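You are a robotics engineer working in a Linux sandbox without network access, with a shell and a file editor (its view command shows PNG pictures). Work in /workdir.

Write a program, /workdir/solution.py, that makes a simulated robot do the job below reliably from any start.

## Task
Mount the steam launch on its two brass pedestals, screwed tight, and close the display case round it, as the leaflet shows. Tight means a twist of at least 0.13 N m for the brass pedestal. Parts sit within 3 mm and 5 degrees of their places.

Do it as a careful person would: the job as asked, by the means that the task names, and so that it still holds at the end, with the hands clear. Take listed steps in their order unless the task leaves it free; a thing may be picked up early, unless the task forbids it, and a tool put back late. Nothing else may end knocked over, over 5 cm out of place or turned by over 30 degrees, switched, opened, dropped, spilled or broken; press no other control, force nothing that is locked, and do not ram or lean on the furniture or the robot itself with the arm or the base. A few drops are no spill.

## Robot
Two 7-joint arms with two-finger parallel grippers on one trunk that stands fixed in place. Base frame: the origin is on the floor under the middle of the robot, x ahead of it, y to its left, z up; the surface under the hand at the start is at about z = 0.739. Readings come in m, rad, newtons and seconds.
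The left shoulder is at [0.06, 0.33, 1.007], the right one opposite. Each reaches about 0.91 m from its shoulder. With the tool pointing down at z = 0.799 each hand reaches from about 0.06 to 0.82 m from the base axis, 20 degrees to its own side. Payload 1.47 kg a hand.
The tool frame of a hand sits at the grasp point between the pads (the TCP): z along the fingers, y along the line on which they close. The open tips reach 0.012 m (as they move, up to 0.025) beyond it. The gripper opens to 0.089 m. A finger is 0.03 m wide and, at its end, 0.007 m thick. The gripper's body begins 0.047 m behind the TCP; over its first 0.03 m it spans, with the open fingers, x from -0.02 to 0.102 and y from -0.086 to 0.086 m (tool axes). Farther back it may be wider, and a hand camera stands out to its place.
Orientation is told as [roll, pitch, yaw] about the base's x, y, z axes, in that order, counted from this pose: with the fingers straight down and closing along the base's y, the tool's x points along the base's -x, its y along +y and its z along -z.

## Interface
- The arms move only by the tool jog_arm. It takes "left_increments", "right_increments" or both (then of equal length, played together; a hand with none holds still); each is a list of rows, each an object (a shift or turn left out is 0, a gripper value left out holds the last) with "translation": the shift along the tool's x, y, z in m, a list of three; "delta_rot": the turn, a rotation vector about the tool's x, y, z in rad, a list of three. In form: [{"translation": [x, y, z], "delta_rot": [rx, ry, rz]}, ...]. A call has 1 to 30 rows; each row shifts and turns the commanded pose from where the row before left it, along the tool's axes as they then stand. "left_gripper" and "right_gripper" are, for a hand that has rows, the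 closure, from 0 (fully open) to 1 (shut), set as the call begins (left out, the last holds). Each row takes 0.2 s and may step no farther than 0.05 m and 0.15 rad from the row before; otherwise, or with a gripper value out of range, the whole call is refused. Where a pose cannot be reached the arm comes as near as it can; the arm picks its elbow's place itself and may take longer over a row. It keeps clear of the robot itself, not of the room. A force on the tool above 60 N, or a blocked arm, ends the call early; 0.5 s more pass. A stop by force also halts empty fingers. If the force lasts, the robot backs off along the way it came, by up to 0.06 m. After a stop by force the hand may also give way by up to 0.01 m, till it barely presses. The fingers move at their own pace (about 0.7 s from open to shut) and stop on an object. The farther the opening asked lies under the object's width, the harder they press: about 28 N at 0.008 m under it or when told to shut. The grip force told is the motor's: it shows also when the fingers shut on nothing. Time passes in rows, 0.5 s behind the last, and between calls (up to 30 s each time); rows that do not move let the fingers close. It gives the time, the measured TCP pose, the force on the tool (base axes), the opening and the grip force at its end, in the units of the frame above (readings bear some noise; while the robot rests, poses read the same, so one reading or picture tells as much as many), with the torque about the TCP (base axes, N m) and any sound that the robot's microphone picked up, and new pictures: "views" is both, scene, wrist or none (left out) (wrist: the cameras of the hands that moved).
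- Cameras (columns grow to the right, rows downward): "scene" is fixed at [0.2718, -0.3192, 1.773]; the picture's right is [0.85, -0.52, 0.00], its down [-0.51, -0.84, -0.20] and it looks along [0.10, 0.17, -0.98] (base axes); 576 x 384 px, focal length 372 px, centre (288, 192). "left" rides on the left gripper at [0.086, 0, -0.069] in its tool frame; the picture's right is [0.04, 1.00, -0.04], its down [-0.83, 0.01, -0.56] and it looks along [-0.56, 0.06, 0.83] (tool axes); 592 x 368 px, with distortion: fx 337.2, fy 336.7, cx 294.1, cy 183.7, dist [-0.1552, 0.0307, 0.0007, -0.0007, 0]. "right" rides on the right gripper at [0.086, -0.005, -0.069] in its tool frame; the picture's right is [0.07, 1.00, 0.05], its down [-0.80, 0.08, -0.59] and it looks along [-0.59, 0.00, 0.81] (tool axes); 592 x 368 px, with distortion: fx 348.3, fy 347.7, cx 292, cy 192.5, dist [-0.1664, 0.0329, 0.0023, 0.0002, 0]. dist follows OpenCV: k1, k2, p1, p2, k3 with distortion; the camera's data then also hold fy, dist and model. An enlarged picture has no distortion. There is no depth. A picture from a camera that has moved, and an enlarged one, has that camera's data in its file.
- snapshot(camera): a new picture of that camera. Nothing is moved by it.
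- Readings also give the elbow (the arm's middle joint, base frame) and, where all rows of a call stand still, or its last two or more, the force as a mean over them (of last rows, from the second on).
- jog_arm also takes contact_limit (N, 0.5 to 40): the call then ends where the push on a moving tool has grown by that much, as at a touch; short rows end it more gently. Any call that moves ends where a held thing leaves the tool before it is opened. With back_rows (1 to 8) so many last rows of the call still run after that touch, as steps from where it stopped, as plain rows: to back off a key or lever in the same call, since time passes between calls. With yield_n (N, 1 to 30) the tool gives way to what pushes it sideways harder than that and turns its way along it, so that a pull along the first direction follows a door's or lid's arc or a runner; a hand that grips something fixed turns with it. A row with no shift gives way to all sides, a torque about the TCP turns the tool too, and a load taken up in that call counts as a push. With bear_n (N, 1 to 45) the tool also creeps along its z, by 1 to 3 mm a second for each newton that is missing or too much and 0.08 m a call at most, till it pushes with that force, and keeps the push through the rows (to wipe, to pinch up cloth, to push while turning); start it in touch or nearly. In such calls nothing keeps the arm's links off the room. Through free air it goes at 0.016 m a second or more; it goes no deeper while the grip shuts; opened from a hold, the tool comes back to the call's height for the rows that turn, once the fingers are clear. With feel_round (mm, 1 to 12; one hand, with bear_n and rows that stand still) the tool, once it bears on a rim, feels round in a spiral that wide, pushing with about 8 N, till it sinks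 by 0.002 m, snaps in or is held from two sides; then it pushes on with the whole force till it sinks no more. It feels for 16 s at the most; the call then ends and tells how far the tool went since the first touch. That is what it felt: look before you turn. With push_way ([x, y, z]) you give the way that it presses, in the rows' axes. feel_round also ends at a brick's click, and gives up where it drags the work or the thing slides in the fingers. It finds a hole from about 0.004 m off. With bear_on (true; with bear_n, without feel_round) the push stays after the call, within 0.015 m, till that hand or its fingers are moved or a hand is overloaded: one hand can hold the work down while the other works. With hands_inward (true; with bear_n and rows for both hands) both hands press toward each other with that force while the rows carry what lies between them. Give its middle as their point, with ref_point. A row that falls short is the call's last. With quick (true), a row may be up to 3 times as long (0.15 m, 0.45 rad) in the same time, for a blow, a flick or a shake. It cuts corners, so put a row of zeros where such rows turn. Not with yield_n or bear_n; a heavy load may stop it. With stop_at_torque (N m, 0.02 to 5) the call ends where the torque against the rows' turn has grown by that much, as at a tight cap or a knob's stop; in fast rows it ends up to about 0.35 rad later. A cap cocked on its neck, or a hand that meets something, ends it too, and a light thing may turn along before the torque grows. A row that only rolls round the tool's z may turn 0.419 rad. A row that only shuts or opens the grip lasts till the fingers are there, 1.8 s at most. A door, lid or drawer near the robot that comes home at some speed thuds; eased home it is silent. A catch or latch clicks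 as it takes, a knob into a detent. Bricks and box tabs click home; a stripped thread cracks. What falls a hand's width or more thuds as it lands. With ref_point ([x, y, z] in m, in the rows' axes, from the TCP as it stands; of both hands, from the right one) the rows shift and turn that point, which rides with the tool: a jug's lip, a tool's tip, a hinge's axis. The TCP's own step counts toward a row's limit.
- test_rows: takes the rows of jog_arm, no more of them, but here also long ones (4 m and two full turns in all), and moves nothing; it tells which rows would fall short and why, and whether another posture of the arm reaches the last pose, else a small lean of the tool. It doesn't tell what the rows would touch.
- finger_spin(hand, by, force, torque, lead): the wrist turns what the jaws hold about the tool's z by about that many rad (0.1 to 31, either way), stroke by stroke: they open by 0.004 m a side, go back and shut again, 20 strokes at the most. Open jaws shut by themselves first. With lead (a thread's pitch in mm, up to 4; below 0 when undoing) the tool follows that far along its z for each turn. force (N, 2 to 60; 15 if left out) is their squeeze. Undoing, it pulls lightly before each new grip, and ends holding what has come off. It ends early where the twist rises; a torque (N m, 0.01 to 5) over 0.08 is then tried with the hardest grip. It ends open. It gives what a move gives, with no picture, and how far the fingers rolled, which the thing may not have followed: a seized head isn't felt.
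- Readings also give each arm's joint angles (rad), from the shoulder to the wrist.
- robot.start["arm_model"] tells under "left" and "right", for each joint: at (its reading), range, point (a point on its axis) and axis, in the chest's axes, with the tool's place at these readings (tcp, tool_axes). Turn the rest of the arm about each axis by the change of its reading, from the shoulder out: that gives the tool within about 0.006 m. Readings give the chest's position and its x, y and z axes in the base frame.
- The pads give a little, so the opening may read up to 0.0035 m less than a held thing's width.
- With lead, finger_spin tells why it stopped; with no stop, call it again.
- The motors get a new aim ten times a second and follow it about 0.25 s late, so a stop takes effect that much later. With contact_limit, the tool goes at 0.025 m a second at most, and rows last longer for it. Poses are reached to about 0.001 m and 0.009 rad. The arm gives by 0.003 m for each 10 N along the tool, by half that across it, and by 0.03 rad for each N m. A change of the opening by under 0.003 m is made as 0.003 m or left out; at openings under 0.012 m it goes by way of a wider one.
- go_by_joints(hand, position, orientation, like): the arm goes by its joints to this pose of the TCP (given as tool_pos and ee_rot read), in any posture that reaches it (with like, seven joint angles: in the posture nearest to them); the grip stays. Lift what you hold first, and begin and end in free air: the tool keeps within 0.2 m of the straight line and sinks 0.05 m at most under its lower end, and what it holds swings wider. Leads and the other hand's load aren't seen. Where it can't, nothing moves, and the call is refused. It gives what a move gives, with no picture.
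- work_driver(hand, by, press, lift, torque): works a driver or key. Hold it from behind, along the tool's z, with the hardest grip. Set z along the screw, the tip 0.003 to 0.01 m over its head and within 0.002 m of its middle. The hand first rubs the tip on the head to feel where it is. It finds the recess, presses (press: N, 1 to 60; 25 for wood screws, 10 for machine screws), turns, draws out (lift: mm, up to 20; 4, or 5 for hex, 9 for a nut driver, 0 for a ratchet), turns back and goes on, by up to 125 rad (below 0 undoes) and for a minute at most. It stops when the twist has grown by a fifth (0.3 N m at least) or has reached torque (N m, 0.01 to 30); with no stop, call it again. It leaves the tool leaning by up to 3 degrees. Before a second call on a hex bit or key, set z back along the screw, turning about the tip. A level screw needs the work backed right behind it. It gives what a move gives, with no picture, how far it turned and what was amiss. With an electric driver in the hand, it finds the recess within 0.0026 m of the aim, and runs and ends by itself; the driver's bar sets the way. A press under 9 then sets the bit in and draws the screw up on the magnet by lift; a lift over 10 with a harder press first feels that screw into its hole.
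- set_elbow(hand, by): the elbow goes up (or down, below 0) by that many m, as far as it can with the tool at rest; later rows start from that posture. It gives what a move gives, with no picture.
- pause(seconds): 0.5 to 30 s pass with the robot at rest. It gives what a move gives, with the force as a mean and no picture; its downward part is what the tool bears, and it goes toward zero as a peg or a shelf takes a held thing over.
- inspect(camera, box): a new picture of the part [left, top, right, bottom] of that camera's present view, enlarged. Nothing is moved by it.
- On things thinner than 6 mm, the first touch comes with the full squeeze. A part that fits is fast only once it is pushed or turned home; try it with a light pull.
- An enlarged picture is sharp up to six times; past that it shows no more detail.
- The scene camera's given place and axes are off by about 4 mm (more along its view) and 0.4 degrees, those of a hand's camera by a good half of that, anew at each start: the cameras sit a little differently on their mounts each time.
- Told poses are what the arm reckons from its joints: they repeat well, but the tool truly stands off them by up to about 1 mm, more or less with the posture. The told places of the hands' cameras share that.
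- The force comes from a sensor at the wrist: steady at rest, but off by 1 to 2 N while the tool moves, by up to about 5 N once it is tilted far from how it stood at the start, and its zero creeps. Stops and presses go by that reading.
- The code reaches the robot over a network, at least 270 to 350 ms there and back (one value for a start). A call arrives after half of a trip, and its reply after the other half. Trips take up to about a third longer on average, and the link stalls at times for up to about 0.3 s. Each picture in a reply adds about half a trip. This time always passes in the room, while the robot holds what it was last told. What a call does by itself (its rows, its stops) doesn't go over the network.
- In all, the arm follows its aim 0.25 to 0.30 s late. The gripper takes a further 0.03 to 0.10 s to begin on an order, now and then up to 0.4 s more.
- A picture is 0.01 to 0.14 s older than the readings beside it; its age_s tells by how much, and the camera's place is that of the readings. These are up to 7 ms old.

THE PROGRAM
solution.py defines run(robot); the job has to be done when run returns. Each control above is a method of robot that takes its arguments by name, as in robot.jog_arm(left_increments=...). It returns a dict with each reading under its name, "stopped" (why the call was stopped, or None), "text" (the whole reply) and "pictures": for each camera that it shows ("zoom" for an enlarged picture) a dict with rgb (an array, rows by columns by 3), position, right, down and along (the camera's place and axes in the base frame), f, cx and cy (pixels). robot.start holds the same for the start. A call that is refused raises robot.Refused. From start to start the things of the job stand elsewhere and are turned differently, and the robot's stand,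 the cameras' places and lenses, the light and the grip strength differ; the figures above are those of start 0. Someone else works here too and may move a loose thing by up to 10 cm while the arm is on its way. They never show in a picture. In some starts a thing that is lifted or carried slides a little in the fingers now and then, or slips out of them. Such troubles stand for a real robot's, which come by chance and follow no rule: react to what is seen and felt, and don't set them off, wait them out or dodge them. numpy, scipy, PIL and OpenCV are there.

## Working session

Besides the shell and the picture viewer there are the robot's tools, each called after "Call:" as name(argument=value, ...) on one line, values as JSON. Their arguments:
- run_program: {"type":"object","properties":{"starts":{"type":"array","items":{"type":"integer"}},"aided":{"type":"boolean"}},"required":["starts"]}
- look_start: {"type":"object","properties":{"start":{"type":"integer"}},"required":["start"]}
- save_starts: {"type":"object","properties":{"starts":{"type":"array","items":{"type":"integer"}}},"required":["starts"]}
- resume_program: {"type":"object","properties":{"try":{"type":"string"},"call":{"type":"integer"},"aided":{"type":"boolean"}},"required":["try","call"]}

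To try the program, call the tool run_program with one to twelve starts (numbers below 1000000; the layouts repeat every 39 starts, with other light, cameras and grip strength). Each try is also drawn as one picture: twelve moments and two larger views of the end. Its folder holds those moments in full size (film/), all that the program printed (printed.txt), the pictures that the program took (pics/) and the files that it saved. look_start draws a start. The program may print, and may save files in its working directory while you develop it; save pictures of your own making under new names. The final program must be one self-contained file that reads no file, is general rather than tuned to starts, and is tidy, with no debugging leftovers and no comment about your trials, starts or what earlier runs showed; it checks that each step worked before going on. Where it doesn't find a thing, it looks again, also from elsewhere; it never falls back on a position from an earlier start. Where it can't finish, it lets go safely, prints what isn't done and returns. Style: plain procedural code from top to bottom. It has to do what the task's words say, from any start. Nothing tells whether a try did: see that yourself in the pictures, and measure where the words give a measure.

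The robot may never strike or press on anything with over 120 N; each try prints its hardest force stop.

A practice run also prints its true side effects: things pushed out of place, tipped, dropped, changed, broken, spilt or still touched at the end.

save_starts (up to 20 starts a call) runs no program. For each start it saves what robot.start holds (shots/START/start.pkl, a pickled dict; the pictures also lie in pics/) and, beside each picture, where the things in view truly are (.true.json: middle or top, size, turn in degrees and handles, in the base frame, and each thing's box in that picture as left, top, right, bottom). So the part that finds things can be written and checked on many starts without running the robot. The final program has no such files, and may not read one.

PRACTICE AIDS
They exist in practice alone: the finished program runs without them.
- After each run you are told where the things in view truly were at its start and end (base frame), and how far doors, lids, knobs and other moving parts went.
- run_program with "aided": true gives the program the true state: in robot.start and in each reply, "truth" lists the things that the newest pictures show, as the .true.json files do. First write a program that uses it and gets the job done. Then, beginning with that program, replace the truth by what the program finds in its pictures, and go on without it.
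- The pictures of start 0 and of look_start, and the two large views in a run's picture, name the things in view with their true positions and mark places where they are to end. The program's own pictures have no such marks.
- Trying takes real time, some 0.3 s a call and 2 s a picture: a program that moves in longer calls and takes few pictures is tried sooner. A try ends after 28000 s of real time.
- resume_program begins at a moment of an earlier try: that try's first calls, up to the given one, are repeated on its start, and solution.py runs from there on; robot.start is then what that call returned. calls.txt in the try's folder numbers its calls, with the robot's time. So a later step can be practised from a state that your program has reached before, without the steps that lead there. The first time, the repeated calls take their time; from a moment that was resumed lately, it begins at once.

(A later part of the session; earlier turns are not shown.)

```bash
cd /workdir/dev && cat src/45_colour.py src/50_fit.py src/55_glass.py
```

```text
# ---------------------------------------------------------------- finding things by their colours

# Mean and spread of each paint's redness, yellowness and brightness, counted from the board's felt.
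PAINTS = {"felt": ((0, 0, 0), (0.025, 0.025, 0.18)), "mahogany": ((0.46, 0.12, -0.2), (0.13, 0.12, 0.3)),
          "brass": ((0.08, 0.78, 0.25), (0.08, 0.22, 0.4)), "oak": ((0.24, 0.32, 0.2), (0.05, 0.1, 0.3)),
          "deck": ((0.21, 0.24, 0.38), (0.035, 0.08, 0.2)), "white": ((0.14, 0, 0.55), (0.03, 0.04, 0.3)),
          "green": ((-0.22, 0.06, -0.5), (0.13, 0.08, 0.3)), "cabin": ((0.3, 0.1, -0.65), (0.15, 0.15, 0.3))}


def skin_of(shape, count=900):
    """Points spread evenly over the shape's outside, with their normals and paints."""
    corners, paints = [], []
    for solid in shape:
        rings, ahead = solid["rings"], np.roll(solid["rings"], -1, 1)
        middles = rings.mean(1, keepdims=True) + 0 * rings
        for paint, facets in ((solid["paint"], (rings[:-1], ahead[:-1], ahead[1:])),
                              (solid["paint"], (rings[:-1], ahead[1:], rings[1:])),
                              (solid["paint"], (middles[0], ahead[0], rings[0])),
                              (solid.get("top", solid["paint"]), (middles[-1], rings[-1], ahead[-1]))):
            corners.append(np.stack(facets, -2).reshape(-1, 3, 3))
            paints += [paint] * len(corners[-1])
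    corners = np.concatenate(corners)
    areas = np.cross(corners[:, 1] - corners[:, 0], corners[:, 2] - corners[:, 0])
    sizes = np.linalg.norm(areas, axis=1)
    which = CHANCE.choice(len(sizes), count, p=sizes / sizes.sum())
    points = np.einsum("nc,nck->nk", CHANCE.dirichlet((1, 1, 1), count), corners[which])
    normals = unit(areas[which])
    bare = np.all([((points + 0.03 * MM * normals) @ piece[:, :3].T + piece[:, 3]).max(1) > 0
                   for solid in shape for piece in solid["pieces"]], 0)
    return points[bare], normals[bare], np.array(paints)[which][bare]


SKINS = {kind: skin_of(shape) for kind, shape in SHAPES.items()}


def tints(view):
    """Redness, yellowness and brightness of each pixel, counted from the felt's: the greenest broad colour."""
    red, green, blue = np.moveaxis(np.log(cv2.GaussianBlur(view["rgb"].astype(np.float32), (0, 0), 0.7) + 6), -1, 0)
    tint = np.stack([red - green - 0.3 * (green - blue), green - blue, (red + green) / 2], -1)
    some = tint[::3, ::3].reshape(-1, 3)
    enough = len(some) // 25
    felt = known["felt"].get(view["camera"], (-0.14, 0.11, 4.45))
    some = some[np.all(np.abs(some - felt) < (0.1 if view["camera"] in known["felt"] else 0.2, 0.22, 0.4), 1)]
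    if len(some) > enough:
        felt = np.median(some[np.argsort(some[:, 0])[enough // 2:enough * 3]], 0)
        for _ in range(5):
            felt = np.median(some[np.argsort(np.abs((some - felt) / (1, 2, 15)).max(1))[:max(enough, len(some) // 3)]], 0)
        known["felt"].setdefault(view["camera"], felt)
    return tint - np.float32(felt)


def paint_density(tint, paint):
    mean, spread = np.float32(PAINTS[paint])
    return np.exp(-0.5 * np.sum(((tint - mean) / spread) ** 2, -1)) / (15.75 * spread.prod())


def picture_density(tint):
    """How common each pixel's colour is in its picture."""
    cell = np.array([0.025, 0.03, 0.12])
    index = np.ravel_multi_index(np.moveaxis((tint / cell + (24, 12, 20)).astype(int), -1, 0), (64, 64, 32), "clip")
    counts = np.bincount(index.ravel(), minlength=64 * 64 * 32).reshape(64, 64, 32)
    return ndimage.gaussian_filter(counts / index.size / cell.prod(), 1.0).ravel()[index]


def cover(view, points):
    """The pixels within the outline of the points."""
    mask = np.zeros(view["rgb"].shape[:2], np.uint8)
    pixels = project(view, points)
    pixels = pixels[np.abs(pixels).max(1) < 5000]
    if len(pixels):
        cv2.fillConvexPoly(mask, cv2.convexHull(pixels.round().astype(np.int32)), 1)
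    return cv2.dilate(mask, np.ones((7, 7), np.uint8)) > 0


def unobstructed(view):
    shown = np.pad(np.ones(np.subtract(view["rgb"].shape[:2], 2), bool), 1)
    for finger in finger_corners(view["width"]):
        shown &= ~cover(view, carry(view["tool"], finger))
    return shown


def evidence(view, name):
    """For each paint of the thing, a map of how much the pixels speak for it, the other things allowed for."""
    tint, shown = tints(view), unobstructed(view)
    usual = picture_density(tint) if name == "launch" else np.sqrt(0.3 * picture_density(tint))
    for shape, frame in things_but(name, view=view):
        for solid in shape:
            if solid["paint"] in PAINTS and solid["paint"] != "felt":
                lines = place(frame, np.linspace(solid["edges"][:, 0], solid["edges"][:, 1], 4))
                covered = cover(view, lines.reshape(-1, 3))
                usual[covered] += 2 * paint_density(tint[covered], solid["paint"])
    odds = {paint: paint_density(tint, paint) / usual for paint in sorted(set(SKINS[kind_of(name)][2]) & set(PAINTS))}
    return {paint: np.float32(shown * np.log((9 + 36 * ratio) / (15 + ratio))) for paint, ratio in odds.items()}


def colour_scores(name, frames, views, maps, count=900):
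    """How well the pictures' colours agree with the thing standing in each of the frames."""
    points, normals, paints = (part[:count] for part in SKINS[kind_of(name)])
    total = np.zeros(len(frames))
    for view, paint_maps in zip(views, maps):
        seen = np.float32(inverse(eye_of(view)) @ frames)
        axes = seen[:, :3, :3].transpose(0, 2, 1)
        for paint, paint_map in paint_maps.items():
            if np.any(paints == paint):
                local = np.float32(points[paints == paint] * known["size"]) @ axes + seen[:, None, :3, 3]
                facing = -np.sum(np.float32(normals[paints == paint]) @ axes * local, 2) / np.linalg.norm(local, axis=2)
                total += np.sum(np.maximum(facing, 0) * sample(paint_map, through_lens(view, local)), 1)
    return total / len(points) / len(views)


def resting(name, rotations, points):
    """Frames with these rotations, the thing's middle over the points and its lowest corner at their height."""
    corners = corners_of(name)
    frames = pose(rotations, points - rotations @ ((corners.min(0) + corners.max(0)) / 2))
    frames[:, 2, 3] = points[:, 2] - (rotations[:, 2] @ corners[ConvexHull(corners).vertices].T).min(1)
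    return frames


def hunt(name, views, ground, low, high, tries=30000):
    """The frame that fits the colours best, between low and high x, y, height, yaw, pitch and roll on the ground."""
    maps = [evidence(view, name) for view in views]
    length = np.ptp(corners_of(name), axis=0).max()
    stride = np.array([0.1 * length + 0.002, 0.1 * length + 0.002, 0.008, 0.2 + 0.008 / length, 0.12, 0.3])
    values = CHANCE.uniform(low, high, (tries, 1, 6))
    for count, kept, brood in ((60, 1500, 1), (200, 240, 12), (200, 100, 25), (200, 50, 40), (300, 24, 50),
                               (300, 12, 60), (500, 6, 70), (500, 4, 80), (500, 2, 100), (900, 1, 100), (900, 1, 1)):
        rows = values.reshape(-1, 6)
        frames = ground @ resting(name, Rotation.from_euler("ZYX", rows[:, 3:]).as_matrix(), rows[:, :3])
        scores = colour_scores(name, frames, views, maps, count).reshape(values.shape[:2])
        best = values[np.arange(len(values)), scores.argmax(1)][np.argsort(-scores.max(1))[:kept]]
        steps = CHANCE.normal(size=(len(best), brood, 6)) * stride * np.linspace(0, 1, brood)[:, None]
        values, stride = np.clip(best[:, None] + steps, low, high), 0.8 * stride
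    known["score"] = scores.max()  # DEV
    return frames[scores.argmax()]


# ---------------------------------------------------------------- fitting shapes to edges

CAMERA_SPREAD = (0.002, 0.002, 0.005, 0.004, 0.004, 0.004, 0.004)
LOOSE = (0.01, 0.01, 0.01, 0.2, 0.2, 0.2)
LEVEL = (0.01, 0.01, 0.01, 1e-5, 1e-5, 0.2)
SLIDING = (0.01, 0.01, 1e-6, 1e-5, 1e-5, 0.2)


def behind(view, points, shape, frame):
    to_shape = inverse(frame)
    pieces = [piece for solid in shape if solid["paint"] not in ("glass", "window") for piece in solid["pieces"]]
    return hidden(carry(to_shape, eye_of(view)[:3, 3]) / known["size"], carry(to_shape, points) / known["size"], pieces)


def visible_edges(view, shape, frame, others):
    """Points, some pixels apart, on those edges of the shape that the view shows, and the edges' directions."""
    edges = np.concatenate([solid["edges"] for solid in shape])
    clear = np.concatenate([np.full(len(solid["edges"]), solid["paint"] == "glass") for solid in shape])
    eye = carry(inverse(frame), eye_of(view)[:3, 3]) / known["size"]
    sight = eye - edges[:, :2].mean(1)
    facing = np.einsum("nk,nfk->nf", sight, edges[:, 2:]) > 0
    sharp = np.sum(edges[:, 2] * edges[:, 3], 1) < 0.75
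    shown = (facing[:, 0] != facing[:, 1]) | (facing[:, 0] & sharp) | clear
    spans = edges[:, 1] - edges[:, 0]
    lengths = view["focal"][0] * np.linalg.norm(np.cross(spans, unit(sight)), axis=1) / np.linalg.norm(sight, axis=1)
    ends = np.cumsum(lengths * shown)
    marks = np.arange(2.0, ends[-1], 5.0)
    which = np.searchsorted(ends, marks)
    shares = 1 - (ends[which] - marks) / lengths[which]
    points = edges[which, 0] + shares[:, None] * spans[which]
    keep = np.flatnonzero(in_frame(view, project(view, place(frame, points)), 4))
    spots = place(frame, points[keep])
    covered = behind_fingers(view, spots)
    for other_shape, other_frame in [(shape, frame), *others]:
        covered |= behind(view, spots, other_shape, other_frame)
    keep = keep[~covered]
    return points[keep], unit(spans[which[keep]]), which[keep], shares[keep]


def edge_marks(view, shape, frame, others, reach):
    """For points on the shape's edges, the steps in colour that lie across them within reach (m)."""
    points, directions, which, shares = visible_edges(view, shape, frame, others)
    if len(points) < 3:
        return None
    spots = place(frame, points)
    pixels = project(view, spots)
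    tangents = unit(project(view, place(frame, points + 0.2 * MM * directions)) - pixels)
    normals = tangents[:, ::-1] * (1, -1)
    grain = np.linalg.norm(spots - eye_of(view)[:3, 3], axis=1) / view["focal"][0]
    half = int(np.clip(reach / np.median(grain), 3, 70)) + 3
    offsets = np.arange(-half, half + 1.0)
    image = view["rgb"].astype(np.float32)
    across = pixels[:, None] + offsets[:, None] * normals[:, None]
    profile = np.mean([sample(image, across + k * tangents[:, None]) for k in (-2.4, -1.2, 0, 1.2, 2.4)], 0)
    slope = np.linalg.norm(ndimage.gaussian_filter1d(profile, 0.9, axis=1, order=1), axis=2)
    strength = slope / (ndimage.gaussian_filter1d(profile.mean(2), 2, axis=1) + 40)
    left, middle, right = slope[:, :-2], slope[:, 1:-1], slope[:, 2:]
    peaks = (middle > left) & (middle >= right)
    finer = np.where(peaks, 0.5 * (left - right) / np.minimum(left - 2 * middle + right, -1e-6), 0)
    weights = peaks * np.clip((strength[:, 1:-1] - 0.012) / 0.06, 0, 1)
    best = np.argsort(-weights, 1)[:, :8]
    return {"view": view, "points": points, "pixels": pixels, "normals": normals, "grain": grain,
            "which": which, "shares": shares,
            "at": np.take_along_axis(offsets[1:-1] + finer, best, 1), "weights": np.take_along_axis(weights, best, 1)}


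def pull_of_edges(marks, offsets, blur):
    """Where the near steps in colour pull each point (pixels), and how surely."""
    width = np.maximum(blur / marks["grain"], 0.7)[:, None]
    near = marks["weights"] * np.exp(-0.5 * ((marks["at"] - offsets[:, None]) / width) ** 2)
    total = near.sum(1)
    return (near * marks["at"]).sum(1) / np.maximum(total, 1e-9), total / (total + 0.25)


def fit(name, frame, views, doubt, freedom, resize=0.0, cameras=()):
    """Lay a part's shape on the edges in the views, from a frame that is up to doubt (m) off.

    freedom tells how far it may shift along and turn about its own axes, resize how far the parts' size may change.
    The cameras named are corrected too. Gives the frame and the share of its edges that were seen.
    """
    shape = shape_of(name)
    middle = corners_of(name)[:, 2].max() / 2 * Z
    spread = np.r_[freedom, CAMERA_SPREAD * len(cameras), [resize] * bool(resize)]
    values = np.concatenate([np.zeros(6), *(known["fix"][camera] for camera in cameras), [0] * bool(resize)])
    size = known["size"]

    def adopt(trial):
        known["fix"].update({camera: trial[6 + 7 * i:13 + 7 * i] for i, camera in enumerate(cameras)})
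        known["size"] = size + trial[-1] * bool(resize)
        return frame @ shift(middle) @ nudge(trial[:6]) @ shift(-middle)

    def offsets(trial):
        moved = adopt(trial)
        return np.concatenate([np.sum((project(m["view"], place(moved, m["points"])) - m["pixels"]) * m["normals"], 1)
                               for m in found])

    support = 0.0
    for blur in np.geomspace(doubt, 0.15 * MM, int(np.log2(doubt / MM) + 5)):
        found = [edge_marks(view, shape, adopt(values), things_but(name, view=view), 3 * blur) for view in views]
        found = [marks for marks in found if marks]
        if not found:
            return frame, 0.0
        marks = {key: np.concatenate([m[key] for m in found]) for key in ("grain", "at", "weights")}
        now = offsets(values)
        slopes = np.transpose([offsets(values + step) - now for step in 1e-6 * np.eye(len(values))]) / 1e-6
        for _ in range(12):
            wanted, sure = pull_of_edges(marks, now, blur)
            weights = sure / np.maximum(2 * blur / marks["grain"], 1.5) ** 2
            change = np.linalg.solve(slopes.T @ (slopes * weights[:, None]) + np.diag(spread ** -2),
                                     slopes.T @ (weights * (wanted - now)) - values * spread ** -2)
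            values, now = values + change, now + slopes @ change
        support = np.mean(sure > 0.25)
    return adopt(values), support




# ---------------------------------------------------------------- finding glass by its outline

HEADINGS = 18


def unexplained(view, name):
    """How much each pixel counts: not at all on the fingers or on other things' edges, and less beyond the board."""
    marked = np.zeros(view["rgb"].shape[:2], np.uint8)
    for shape, frame in things_but(name, view=view):
        points, directions = visible_edges(view, shape, frame, [])[:2]
        dashes = project(view, place(frame, np.stack([points - 0.004 * directions, points + 0.004 * directions], 1)))
        cv2.polylines(marked, dashes.round().astype(np.int32), False, 1, 4)
    rim = np.linspace([(-170, y, 0) for y in range(-400, 401, 40)], [(200, y, 0) for y in range(-400, 401, 40)], 10)
    over_board = cover(view, spot(known["at"]["board"], rim.reshape(-1, 3)))
    return np.float32(unobstructed(view) * (marked == 0) * (0.4 + 0.6 * over_board))


def edge_map(view):
    """For each heading and pixel, how much a straight edge stands out there from noise and grain: -0.5 to 1."""
    if "edges" not in view:
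        image = np.log(view["rgb"].astype(np.float32) + 20) @ np.float32([(1, 1, 0), (1, -1, 1), (1, 0, -1)])
        y, x = np.mgrid[-12:13, -12:13]
        layers = []
        for angle in np.arange(HEADINGS) * np.pi / HEADINGS:
            along, across = x * np.cos(angle) + y * np.sin(angle), y * np.cos(angle) - x * np.sin(angle)
            energy = cv2.filter2D(image, -1, across * np.exp(-0.5 * ((along / 5) ** 2 + across ** 2))) ** 2
            energy = cv2.GaussianBlur(energy, (0, 0), 1.1)
            around = cv2.GaussianBlur(np.log(energy + 0.3 * np.median(energy[::4, ::4], (0, 1)) + 1e-9), (0, 0), 7)
            layers.append(np.clip(np.log(np.sum(energy / np.exp(around), 2) / 3.2 + 1e-9), -0.5, 1))
        view["edges"] = np.float32(layers)
    return view["edges"]


def edge_scores(lines, views, maps, count):
    """How well each straight line, given by its two ends, lies along edges in the views."""
    total = 0
    for view, edges in zip(views, maps):
        first, last = np.moveaxis(carry(inverse(eye_of(view)), lines), -2, 0)
        pixels = through_lens(view, np.linspace(first, last, count + 1, dtype=np.float32))
        layer = np.rint(heading(np.diff(pixels, axis=0).T) * HEADINGS / np.pi).astype(int) % HEADINGS
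        column, row = np.rint((pixels[1:] + pixels[:-1]).T / 2).astype(int)
        total += edges.ravel()[np.ravel_multi_index((layer, row, column), edges.shape, "clip")].T
    return total.mean(0) / len(views)


def straight_edges(view, edges):
    """Pairs of rays to the ends of the longest straight edges."""
    ends, lengths = [np.zeros((2, 2))], [0]
    for layer, angle in zip(edges, np.arange(HEADINGS) * np.pi / HEADINGS):
        for outline in cv2.findContours(np.uint8(layer > 0.3), cv2.RETR_LIST, cv2.CHAIN_APPROX_NONE)[0]:
            if len(outline) > 36:
                direction, middle = cv2.fitLine(outline, cv2.DIST_HUBER, 0, 0.01, 0.01).reshape(2, 2)
                along = (outline[:, 0] - middle) @ direction
                if abs(direction @ level(angle)[:2]) > np.cos(0.7 * np.pi / HEADINGS):
                    ends.append(middle + np.outer((along.min() + 3, along.max() - 3), direction))
                    lengths.append(np.ptp(along) * sample(layer, np.linspace(*ends[-1], 9)).mean())
    return rays(view, np.array(ends)[np.argsort(lengths)[-150:]]).reshape(-1, 2, 3)


def within_search(lines, near):
    local = lines - (*near[:2], known["at"]["board"][2, 3])
    return np.all((np.linalg.norm(local, axis=-1) < 0.27) & (local[..., 2] > -0.016), -1)


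def nearness(points, near):
    return 1 / (1 + (np.linalg.norm((points - near)[..., :2], axis=-1) / 0.16) ** 4)


def lines_in_space(views, maps, near):
    """Where the straight edges of any two views meet over the table: the lines' ends."""
    sights = [(eye_of(view)[:3, 3], straight_edges(view, edges)) for view, edges in zip(views, maps)]
    lines = []
    for (eye, ends), (other_eye, other_ends) in permutations(sights, 2):
        normals = unit(np.cross(other_ends[:, 0], other_ends[:, 1]))
        depths = (normals @ (other_eye - eye)) / (ends @ normals.T + 1e-9)
        points = eye + np.einsum("nem,nek->nmek", depths, ends)
        spans = other_ends[:, 1] - other_ends[:, 0]
        along = np.einsum("nmek,mk->nme", unit(points - other_eye), spans) / (np.sum(spans ** 2, 1)[:, None] + 1e-12)
        lines.append(points[(along.max(2) > -0.3) & (along.min(2) < 0.3)])
    lines = np.concatenate(lines)
    return lines[within_search(lines, near)]


def pane_outlines(name, frames):
    half, height = sized((PANE_LENGTH[kind_of(name)] / 2, PANE_HEIGHT))
    ring = np.array([(-half, 0, 0, 1), (half, 0, 0, 1), (half, 0, height, 1), (-half, 0, height, 1)])
    return np.einsum("...ij,sej->...sei", frames, np.stack([ring, np.roll(ring, -1, 0)], 1))[..., :3]


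def panes_along(name, lines):
    """For each line, a frame by chance in which one of the pane's edges lies along it."""
    along = unit(lines[:, 1] - lines[:, 0])
    inward = unit(np.cross(along, CHANCE.normal(size=along.shape)))
    is_side = CHANCE.random((len(lines), 1)) < 0.4
    sides = sized((PANE_LENGTH[kind_of(name)], PANE_HEIGHT))
    length, breadth = np.where(is_side, sides[::-1], sides).T[..., None]
    play = np.abs(length - np.linalg.norm(lines[:, 1] - lines[:, 0], axis=1, keepdims=True))
    middle = lines.mean(1) + along * play * CHANCE.uniform(-0.5, 0.5, play.shape) + inward * breadth / 2
    x, z = np.where(is_side, inward, along), np.where(is_side, along, inward)
    return pose(np.stack([x, np.cross(z, x), z], 2), middle - z * sides[1] / 2)


def flipped(frame):
    return frame @ turn_about(sized(PANE_HEIGHT / 2) * Z, np.pi * X)


def settle_outlines(name, frames, views, maps, near):
    """Shake groups of frames into the few in which the pane's outline lies best on the edges."""
    half, middle = sized(PANE_LENGTH[kind_of(name)] / 2), shift(sized(PANE_HEIGHT / 2) * Z)
    stride = 0.004 / np.array([1, 1, 1, 0.06, half, half])
    for count, kept, brood in ((5, 300, 40), (5, 150, 60), (6, 80, 60), (8, 50, 60), (10, 30, 60), (12, 20, 60),
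                               (16, 12, 60), (20, 4, 1)):
        outlines = pane_outlines(name, frames)
        scores = np.mean(edge_scores(outlines, views, maps, count) + within_search(outlines, near) - 1, -1)
        scores *= nearness((frames @ middle)[..., :3, 3], near)
        best = frames[np.arange(len(frames)), scores.argmax(1)][np.argsort(-scores.max(1))]
        marks = np.c_[(best @ middle)[:, :3, 3], 0.03 * np.abs(best[:, :3, 0])]
        best = best[~np.tril(cdist(marks, marks) < 0.005, -1).any(1)][:kept]
        steps = CHANCE.normal(size=(len(best), brood, 6)) * stride * np.linspace(0, 1, brood)[:, None]
        frames, stride = best[:, None] @ middle @ nudge(steps) @ inverse(middle), 0.8 * stride
    return [frame if frame[2, 2] > 0 else flipped(frame) for frame in best]


def hunt_pane(name, views, home, near=None):
    """The pane's likeliest frame about its home frame, or in any attitude near a point; and its share of edges seen."""
    maps = [edge_map(view) * unexplained(view, name) for view in views]
    spread = (0.008, 0.006, 0.003, 0.05, 0.01, 10 / PANE_LENGTH[kind_of(name)])
    frames = settle_outlines(name, home @ nudge(CHANCE.normal(size=(60, 100, 6)) * spread), views, maps, home[:3, 3])
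    if near is not None and len(lines := lines_in_space(views, maps, near)):
        lengths = np.minimum(np.linalg.norm(lines[:, 1] - lines[:, 0], axis=1), 0.07)
        scores = edge_scores(lines, views, maps, 12) * lengths ** 0.4 * nearness(lines.mean(1), near)
        seeds = panes_along(name, np.repeat(lines[np.argsort(-scores)[:300]], 200, 0))
        frames += settle_outlines(name, seeds.reshape(-1, 40, 4, 4), views, maps, near)
    fits = [fit(name, frame, views, 0.0015, LOOSE) for frame in (home, *frames)]
    known["scores"] = [(round(float(s), 2), round(float(edge_scores(pane_outlines(name, f), views, maps, 20).mean()), 2)) for f, s in fits]  # DEV
    return max(fits, key=lambda found: found[1] + edge_scores(pane_outlines(name, found[0]), views, maps, 20).mean())
```

```bash
cd /workdir/dev && cat src/60_plan.py src/65_grips.py
```

```text
# ---------------------------------------------------------------- room to move

def other(hand):
    return HANDS[1 - HANDS.index(hand)]


def hand_balls(hand, width):
    """Balls (x, y, z, radius) that fill the gripper and its camera, in the tool's frame."""
    gap, tip = width / 2 / MM, tip_length(width) / MM
    layers = ((3.5, 3.5, 3.5, 11.5, 5), (11, 4.5, 4.5, 10.5, 4), (20, 6, 6, 9, 3), (30, 8, 8, 7, 2),
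              (43, 15, 14, 3, 2), (60, 21, 20, 0, 1))
    balls = [(x, side * (gap + out), tip - back, radius) for back, out, radius, span, count in layers
             for x in np.linspace(-span, span, count) for side in (-1, 1)]
    balls += [(0, side * y, z, radius) for side in (-1, 1)
              for y, z, radius in ((gap / 2 + 33, tip - 85, 20), (10, -67, 21), (28, -67, 21), (22, -92, 33))]
    balls += [(0, 0, -125, 42), (0, 0, -165, 45), (0, 0, -205, 48), (0, 0, -247, 50)]
    camera = carry(known["mount"][hand], -0.015 * Z) / MM
    return MM * np.array(balls + [(*camera, 26), (*(camera + (35, 0, -130)) / 2, 13)])


def arm_balls(hand, tools, width, elbow, wrist):
    """Centres of the balls that fill hand and arm at each tool pose, and their radii."""
    balls = hand_balls(hand, width)
    centres = np.einsum("nij,kj->nki", tools[:, :3, :3], balls[:, :3]) + tools[:, None, :3, 3]
    hinge = unit(np.cross(wrist - tools[:, :3, 3], tools[:, :3, 2]))
    crank = elbow + 0.075 * unit(np.cross(wrist - elbow, Z))
    links = [wrist + 0.05 * hinge, wrist - 0.05 * hinge, crank, *np.linspace(wrist, elbow, 5)]
    return np.concatenate([centres, np.stack(links, 1)], 1), np.r_[balls[:, 3], 0.058, 0.058, 0.09, [0.065] * 5]


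def distance_to(points, things):
    """About how far each point is from the nearest of the things."""
    nearest = np.full(points.shape[:-1], 1.0)
    for shape, frame in things:
        local = carry(inverse(frame), points) / known["size"]
        for solid in shape:
            corners = solid["rings"].reshape(-1, 3)
            beyond = np.maximum(corners.min(0) - local, local - corners.max(0))
            away = np.linalg.norm(np.maximum(beyond, 0), axis=-1) + np.minimum(beyond.max(-1), 0)
            near = away < 0.02 + 0.15 * np.ptp(corners, axis=0).max()
            if near.any():
                closer = np.min([(local[near] @ p[:, :3].T + p[:, 3]).max(1) for p in solid["pieces"]], 0)
                away[near] = np.maximum(away[near], closer)
            nearest = np.minimum(nearest, away)
    return nearest


def outline_points(name):
    """Points along the edges of the box round a part, in its frame."""
    corners = corners_of(name)
    axes = [np.linspace(low, high, int((high - low) / 0.03) + 2) for low, high in zip(corners.min(0), corners.max(0))]
    return np.stack(np.meshgrid(*axes), -1).reshape(-1, 3)


def room(hand, tools, width, ignore=(), load=None, parked=True):
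    """For each tool pose, the gap between the arm (and the load's points, in the tool's frame) and all else.

    The other arm counts as parked, or as where it is now.
    """
    tools = np.reshape(tools, (-1, 4, 4))
    centres, radii = arm_balls(hand, tools, width, *postures(hand, tools)[2:])
    if load is not None:
        centres = np.concatenate([np.einsum("nij,kj->nki", tools[:, :3, :3], load) + tools[:, None, :3, 3], centres], 1)
        radii = np.r_[np.zeros(len(load)), radii]
    things = things_but(*ignore, *known["held"].get(hand, ())[:1]) + [(SURROUNDINGS, known["at"]["board"])]
    gaps = distance_to(centres, things)
    for side, girth, count in ((hand, 0.11, -8), (other(hand), 0.14, None)):
        column = centres[:, :count] - shoulder_of(side)
        column[..., 2] = np.maximum(column[..., 2], 0)
        gaps[:, :count] = np.minimum(gaps[:, :count], np.linalg.norm(column, axis=-1) - girth)
    if not parked or other(hand) in known["parked"]:
        joints = (postures(other(hand), known["parked"][other(hand)])[0][0] if parked else joints_of(other(hand)))
        elbow, wrist, tool = arm_at(other(hand), joints)
        theirs, their_radii = arm_balls(other(hand), tool[None], opening(other(hand)), elbow[None], wrist[None])
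        between_arms = cdist(centres.reshape(-1, 3), theirs[0, -30:]) - their_radii[-30:]
        gaps = np.minimum(gaps, between_arms.min(1).reshape(gaps.shape) - 0.03)
    return (gaps - radii).min(1)


def ease(hand, tools):
    """For each tool pose, how well the arm reaches it: under 0 not at all, 1 with all to spare."""
    joints, spare, _, wrist = postures(hand, tools)
    out = np.linalg.norm((wrist - shoulder_of(hand))[:, :2], axis=1)
    return np.min([(spare - 0.004) / 0.04, (out - 0.12) / 0.1, (3.08 - joints[:, 3]) / 0.4,
                   (2.0 - np.abs(joints[:, 0])) / 0.3, (1.9 - np.abs(joints[:, 4])) / 0.4,
                   (joints[:, 5] - 0.3) / 0.3, (2.7 - joints[:, 5]) / 0.3,
                   (3.02 - np.abs(joints[:, 6])) / 0.2, np.ones(len(spare))], 0)


def load_points(hand):
    if hand not in known["held"]:
        return None
    name, grip = known["held"][hand]
    return carry(grip, outline_points(name))


def swings(hand, goal):
    """Ways to the goal that turn the tool as the joints would: with the TCP going straight, if it can, and round."""
    start, first, last = known["aim"][hand], joints_of(hand), postures(hand, goal)[0][0]
    count = int(np.abs(last - first).max() / 0.12 + apart(start, goal)[0] / 0.06) + 2
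    curved = np.array([start, *(arm_at(hand, joints)[2] for joints in np.linspace(first, last, count)[1:-1]), goal])
    straight = curved.copy()
    straight[:, :3, 3] = np.linspace(start[:3, 3], goal[:3, 3], count)
    for swing, height in product((straight, curved), min(start[2, 3], goal[2, 3]) + np.arange(0, 0.33, 0.025)):
        corners = np.array([raised(frame, max(0, height - frame[2, 3])) for frame in swing])
        for _ in range(3):
            joints, spare, _, wrist = postures(hand, corners)
            inward = unit((shoulder_of(hand) - wrist) * (1, 1, 0))
            corners[:, :3, 3] += inward * np.maximum(0.006 - spare, 0)[:, None]
        if swing is curved or (ease(hand, corners).min() > 0 and np.abs(np.diff(joints, axis=0)).max() < 0.3):
            corners = [start, *corners, goal]
            yield [frame for a, b in zip(corners, corners[1:]) if sum(apart(a, b)) > 1e-6
                   for frame in line(a, b, 0.02)] or [goal]


def way_to(hand, goal, width):
    """Poses that lead to the goal: up, across and down, no higher than needed. None if there is no free way."""
    start, load = known["aim"][hand], load_points(hand)
    ends = room(hand, [start, goal], width, load=load, parked=False)
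    least, best = 0.021, None
    for path in swings(hand, goal):
        places = np.array(path)[:, :3, 3]
        wanted = np.min([gap - 0.003 + 0.1 * np.linalg.norm((places - end[:3, 3])[:, :2], axis=1)
                         for gap, end in zip(ends, (start, goal))], 0)
        gaps = room(hand, path, width, load=load, parked=False)
        lack = np.max(np.minimum(wanted, 0.03) - gaps)
        if lack < least - 0.001 and gaps.min() > min(0, ends.min() - 0.003):
            least, best = lack, thinned(start, path) + [goal]
        if least <= 0:
            break
    return best


def thinned(start, path):
    """As few poses of the path as make rows of an allowed length."""
    kept = [start]
    for frame, following in zip(path, path[1:]):
        distance, angle = apart(kept[-1], following)
        if distance > 0.042 or angle > 0.14 or angle_between(frame[:3, 3] - kept[-1][:3, 3],
                                                               following[:3, 3] - frame[:3, 3]) > 0.6:
            kept.append(frame)
    return kept[1:] + path[-1:]


def raise_elbow(hand, slack):
    wanted = postures(hand, tool_pose(hand))[2][0]
    if np.linalg.norm(wanted - known["reading"][hand + "_elbow"]) > slack:
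        act("set_elbow", hand=hand, by=0.2)
        print("   elbow", hand, mm(wanted - known["reading"][hand + "_elbow"]), known["reading"]["time_s"])  # DEV


def rise_clear(hand, width):
    """Go up till the fingers have room to open that wide."""
    heights = np.arange(0, 0.2, 0.01)
    free = room(hand, [raised(known["aim"][hand], height) for height in heights], width, parked=False) > 0.008
    if free.argmax():
        lift(hand, heights[free.argmax()], 0.02)


def travel(hand, goal, width=None):
    """Go to the goal through free air, keeping the elbow up and off the wall."""
    if width and width > opening(hand) + 0.003:
        rise_clear(hand, width)
    path = way_to(hand, goal, width or opening(hand))
    if not path:
        raise Trouble(f"the {hand} hand finds no free way")
    shoulder = carry(inverse(known["at"]["board"]), shoulder_of(hand))
    wrist = postures(hand, goal)[3][0] - known["at"]["board"][:3, 3]
    slack = np.clip(min(shoulder[1] + WALL * MM - 0.16, wrist[2] - 0.24), 0.035, 0.12)
    for part in np.array_split(path, len(path) // (12 if slack < 0.1 else 30) + 1):
        if not follow(hand, part, width):
            raise Trouble(f"the {hand} hand was stopped on its way")
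        raise_elbow(hand, slack)
    steady(hand, 0.85)


def is_parked(hand):
    return known["parked"].get(hand) is known["aim"][hand]


def park(hand):
    """Put the hand aside, as far out as the room allows."""
    if not is_parked(hand):
        side = 1 if hand == "left" else -1
        options = np.array([(out, yaw) for out in np.arange(-0.3, 0.8, 0.1) for yaw in np.arange(0, 6.2, 0.3)])
        poses = [shift(shoulder_of(hand) + 0.31 * level(side * out) + 0.06 * Z) @ turn(yaw * Z)
                 @ pose(TOOL_DOWN, (0, 0, 0)) for out, yaw in options]
        merit = (options[:, 0] + 2 * ease(hand, poses) - 0.3 * effort(hand, poses)
                 + 100 * np.minimum(room(hand, poses, FULL_OPENING), 0.05))
        travel(hand, poses[np.argmax(merit)])
        known["parked"][hand] = known["aim"][hand]


def effort(hand, tools):
    """How far the joint that turns most has to go to each tool pose."""
    return np.abs(postures(hand, tools)[0] - joints_of(hand)).max(1)


def viewing_pose(hand, target, way, slant, distance):
    """The tool pose whose camera looks at the target, heading that way and slanting off the vertical."""
    along = np.sin(slant) * level(way) - np.cos(slant) * Z
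    right = level(way + np.pi / 2)
    eye = pose(np.transpose([right, np.cross(along, right), along]), target - distance * along)
    return eye @ turn(-0.1 * X) @ inverse(known["mount"][hand])


def best_view(hand, name, points, distance, slant, ways=(), unlike=()):
    """The tool pose and heading of a free view of the points, near one of the ways; None if there is none."""
    points = np.reshape(points, (-1, 3))
    headings = np.arange(0, 6.2, np.pi / 12) + sum(ways[:1])
    options = np.array([(way, max(slant + more, 0.05), distance + farther) for way in headings
                        for more in (0, -0.2, 0.2, 0.4) for farther in (0, 0.05, 0.12, 0.2)])
    poses = np.array([viewing_pose(hand, points.mean(0), *option) for option in options])
    easy = ease(hand, poses)
    usable = np.flatnonzero((easy > 0.1) & (room(hand, poses, FULL_OPENING, parked=False) > 0.025))
    if not len(usable):
        return None
    options, poses = options[usable], poses[usable]
    cost = 0.12 * effort(hand, poses) - 0.3 * easy[usable] + 1.5 * np.abs(options[:, 1] - slant) + 4 * options[:, 2]
    if ways:
        cost += np.abs(wrap(options[:, :1] - ways)).min(1)
    for earlier in unlike:
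        cost += 1.5 * np.maximum(0, 1.4 - np.abs(wrap(options[:, 0] - earlier)))
    for i in np.argsort(cost)[:40]:
        view = {"told": poses[i] @ known["mount"][hand], "camera": hand}
        cost[i] -= 3 * (1 - np.mean(np.any([behind(view, points, *thing) for thing in things_but(name)], 0)))
    return next(((poses[i], options[i, 0]) for i in np.argsort(cost)[:40:3] if way_to(hand, poses[i], opening(hand))),
                None)


def go_to_see(hand, name, *wishes, **more):
    """Bring the hand's camera, or else the other one, to its best view. Gives that hand and the view's heading."""
    for looker in (hand, other(hand)):
        if looker not in known["held"]:
            park(other(looker))
            if view := best_view(looker, name, *wishes, **more):
                travel(looker, view[0], FULL_OPENING)
                return looker, view[1]
    known["lost"].add(name)
    raise Trouble(f"there is no view of the {name}")


# ---------------------------------------------------------------- choosing grips

def tips_at(point, along, across, width):
    """The tool pose with the finger tips at the point, pointing along and closing across."""
    return pose(np.transpose([np.cross(across, along), across, along]), point - tip_length(width) * along)


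def both_ways(point, along, across, width, play, cost):
    """A grip in a part's frame, with the camera on either side."""
    tools = [tips_at(point, along, side * across, width) for side in (-1, 1)]
    return [{"tool": tool, "shut": tool, "width": width, "open": width + play, "cost": cost} for tool in tools]


def foot_width():
    return sized(2 * FOOT_RADIUS * np.cos(np.pi / 12))


def foot_grips():
    """On the flats of an upright pedestal's foot, from above."""
    return [grip for flat in np.arange(6) * np.pi / 6
            for grip in both_ways(3 * MM * Z, -Z, level(flat), foot_width(), 0.011, 0)]


def upper_flat(frame):
    return level(np.round(heading(frame[2, :3]) / FLAT) * FLAT)


def side_grips(frame):
    """On the flats of a lying pedestal's foot; it swings square to fingers that come a little askew."""
    up, grips = upper_flat(frame), []
    for lean, skew in product((0.35, 0.17, 0, -0.17), (0, -0.2, 0.2)):
        back = np.cos(lean) * up + np.sin(lean) * Z
        tips = (2.8 * MM - foot_width() / 2 + 0.015 * abs(np.sin(lean))) * up + (0.015 * np.cos(lean) - 0.5 * MM) * Z
        grips += [dict(grip, tool=turn_about(0.005 * Z, skew * up) @ grip["tool"])
                  for grip in both_ways(tips, -back, np.cross(Z, up), foot_width(), 0.011, 3 * abs(skew))]
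    return grips


def any_grips(frame):
    """Any way to get hold of a pedestal: on two flats or end to end, with any part of the finger tips."""
    up, grips = frame[2, :3], []
    pinches = [(level(i * FLAT), foot_width(), FOOT_HEIGHT / 2) for i in range(6)]
    for across, width, height in pinches + [(Z, sized(PEDESTAL_HEIGHT), PEDESTAL_HEIGHT / 2)]:
        if abs(across @ up) < 0.6:
            aside = unit(np.cross(across, up))
            for lean, off, depth in product(np.linspace(-1, 1, 11), (0, -0.01, 0.01), (0.002, 0.005, 0.009)):
                along = np.sin(lean) * aside + np.cos(lean) * np.cross(across, aside)
                grips += both_ways(sized(height) * Z + depth * along + off * np.cross(across, along), along, across,
                                   width, 0.009, abs(lean) / 2 + abs(across @ up) + 30 * abs(off) + 0.002 / depth)
    return grips


def launch_grips():
    """Across the hull from above, or over the ends of the cabin's roof from any side."""
    grips = []
    for x, pitch in product((-3, -18, 12), (0, -0.25, 0.25, -0.5, 0.5)):
        along = np.sin(pitch) * X - np.cos(pitch) * Z
        grips += both_ways(sized((x, 0, DECK)) + 0.014 * along, along, Y, sized(BEAM), 0.014,
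                           abs(x + 3) / 60 + abs(pitch))
    for roll in np.radians(np.arange(-60, 61, 10)):
        back, edge = np.sin(roll) * Y + np.cos(roll) * Z, np.cos(roll) * Y - np.sin(roll) * Z
        slope = np.tan(abs(roll) + 1e-6)
        corner = (sized((-39.8, 0, 48.1)) + 2 * MM * Z
                  + np.sign(roll) * np.clip(3.7 * (1 / slope - slope), -3, 15) * MM * Y)
        grips += both_ways(corner - np.sign(roll) * 0.015 * edge, -back, X, sized(49), 0.008, 1 + abs(roll))
    return grips


def pane_grips(name):
    """On the top edge; off the middle and leaning in the pane's plane if the reach asks for it."""
    half, grips = sized(PANE_LENGTH[kind_of(name)] / 2), []
    for share, lean in product((0, -0.3, 0.3, -0.6, 0.6), np.linspace(-0.8, 0.8, 9)):
        along = np.sin(lean) * X - np.cos(lean) * Z
        grips += both_ways(sized(PANE_HEIGHT) * Z + share * half * X + (0.028 - 0.01 * abs(lean)) * along, along, Y,
                           sized(PANE_THICKNESS), 0.013, 12 * abs(share * half) + abs(lean))
    return grips


def knob_grips():
    grips = []
    for yaw in np.arange(12) * np.pi / 12:
        for lean in (0, -0.25, 0.25, -0.5, 0.5):
            along = np.sin(lean) * level(yaw) - np.cos(lean) * Z
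            grips += both_ways(sized(26.2) * Z + (0.009 - 0.005 * abs(lean)) * along, along, level(yaw + np.pi / 2),
                               sized(2 * KNOB_RADIUS), 0.014, 1.5 * abs(lean) + 0.3 * abs(np.cos(yaw)))
    return grips


def merit_of(hand, tools, width, ignore=(), rise=0.05):
    """How good it is to come down from the rise to each tool pose: 0 at best, under -50 if it can't be done."""
    tools = np.reshape(tools, (-1, 4, 4))
    easy = np.minimum(ease(hand, tools), ease(hand, raised(tools, rise)))
    merit = np.full(len(tools), -100.0)
    if np.any(reached := easy > 0):
        tools, easy = tools[reached], easy[reached]
        gap = np.min([room(hand, raised(tools, height), width, ignore) for height in (0, 0.015, 0.04, 0.07)], 0)
        wide = room(hand, raised(tools, 0.008), width, ignore)
        merit[reached] = np.where(gap > 0.5 * MM, 100 * np.minimum(wide - 0.01, 0) - 2 * (1 - easy) ** 3, -100)
    return merit


def plan_carry(name, grips, goals, hands=HANDS, rise=0.05, costs=0):
    """The best hand and grip, and their merit, for taking the part to one of the goals; None if there is no way."""
    plans = []
    tools, shut, widths, prices = (np.array([grip[key] for grip in grips]) for key in ("tool", "shut", "open", "cost"))
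    for hand, width in product(hands, np.unique(widths)):
        chosen = np.flatnonzero(widths == width)
        merit = merit_of(hand, known["at"][name] @ tools[chosen], width, [name]) - prices[chosen]
        chosen, merit = chosen[merit > -50], merit[merit > -50]
        if len(chosen) and len(goals):
            placing = merit_of(hand, np.array(goals)[:, None] @ shut[chosen], width, [name], rise)
            merit += np.max(placing.reshape(len(goals), -1) - np.reshape(costs, (-1, 1)), 0)
        if np.any(merit > -50):
            plans.append((hand, grips[chosen[merit.argmax()]], merit.max()))
    print("   plan", name, [(p[0], round(float(p[2]), 2), round(float(p[1]["cost"]), 2)) for p in plans])  # DEV
    return max(plans, key=lambda plan: plan[2], default=None)
```

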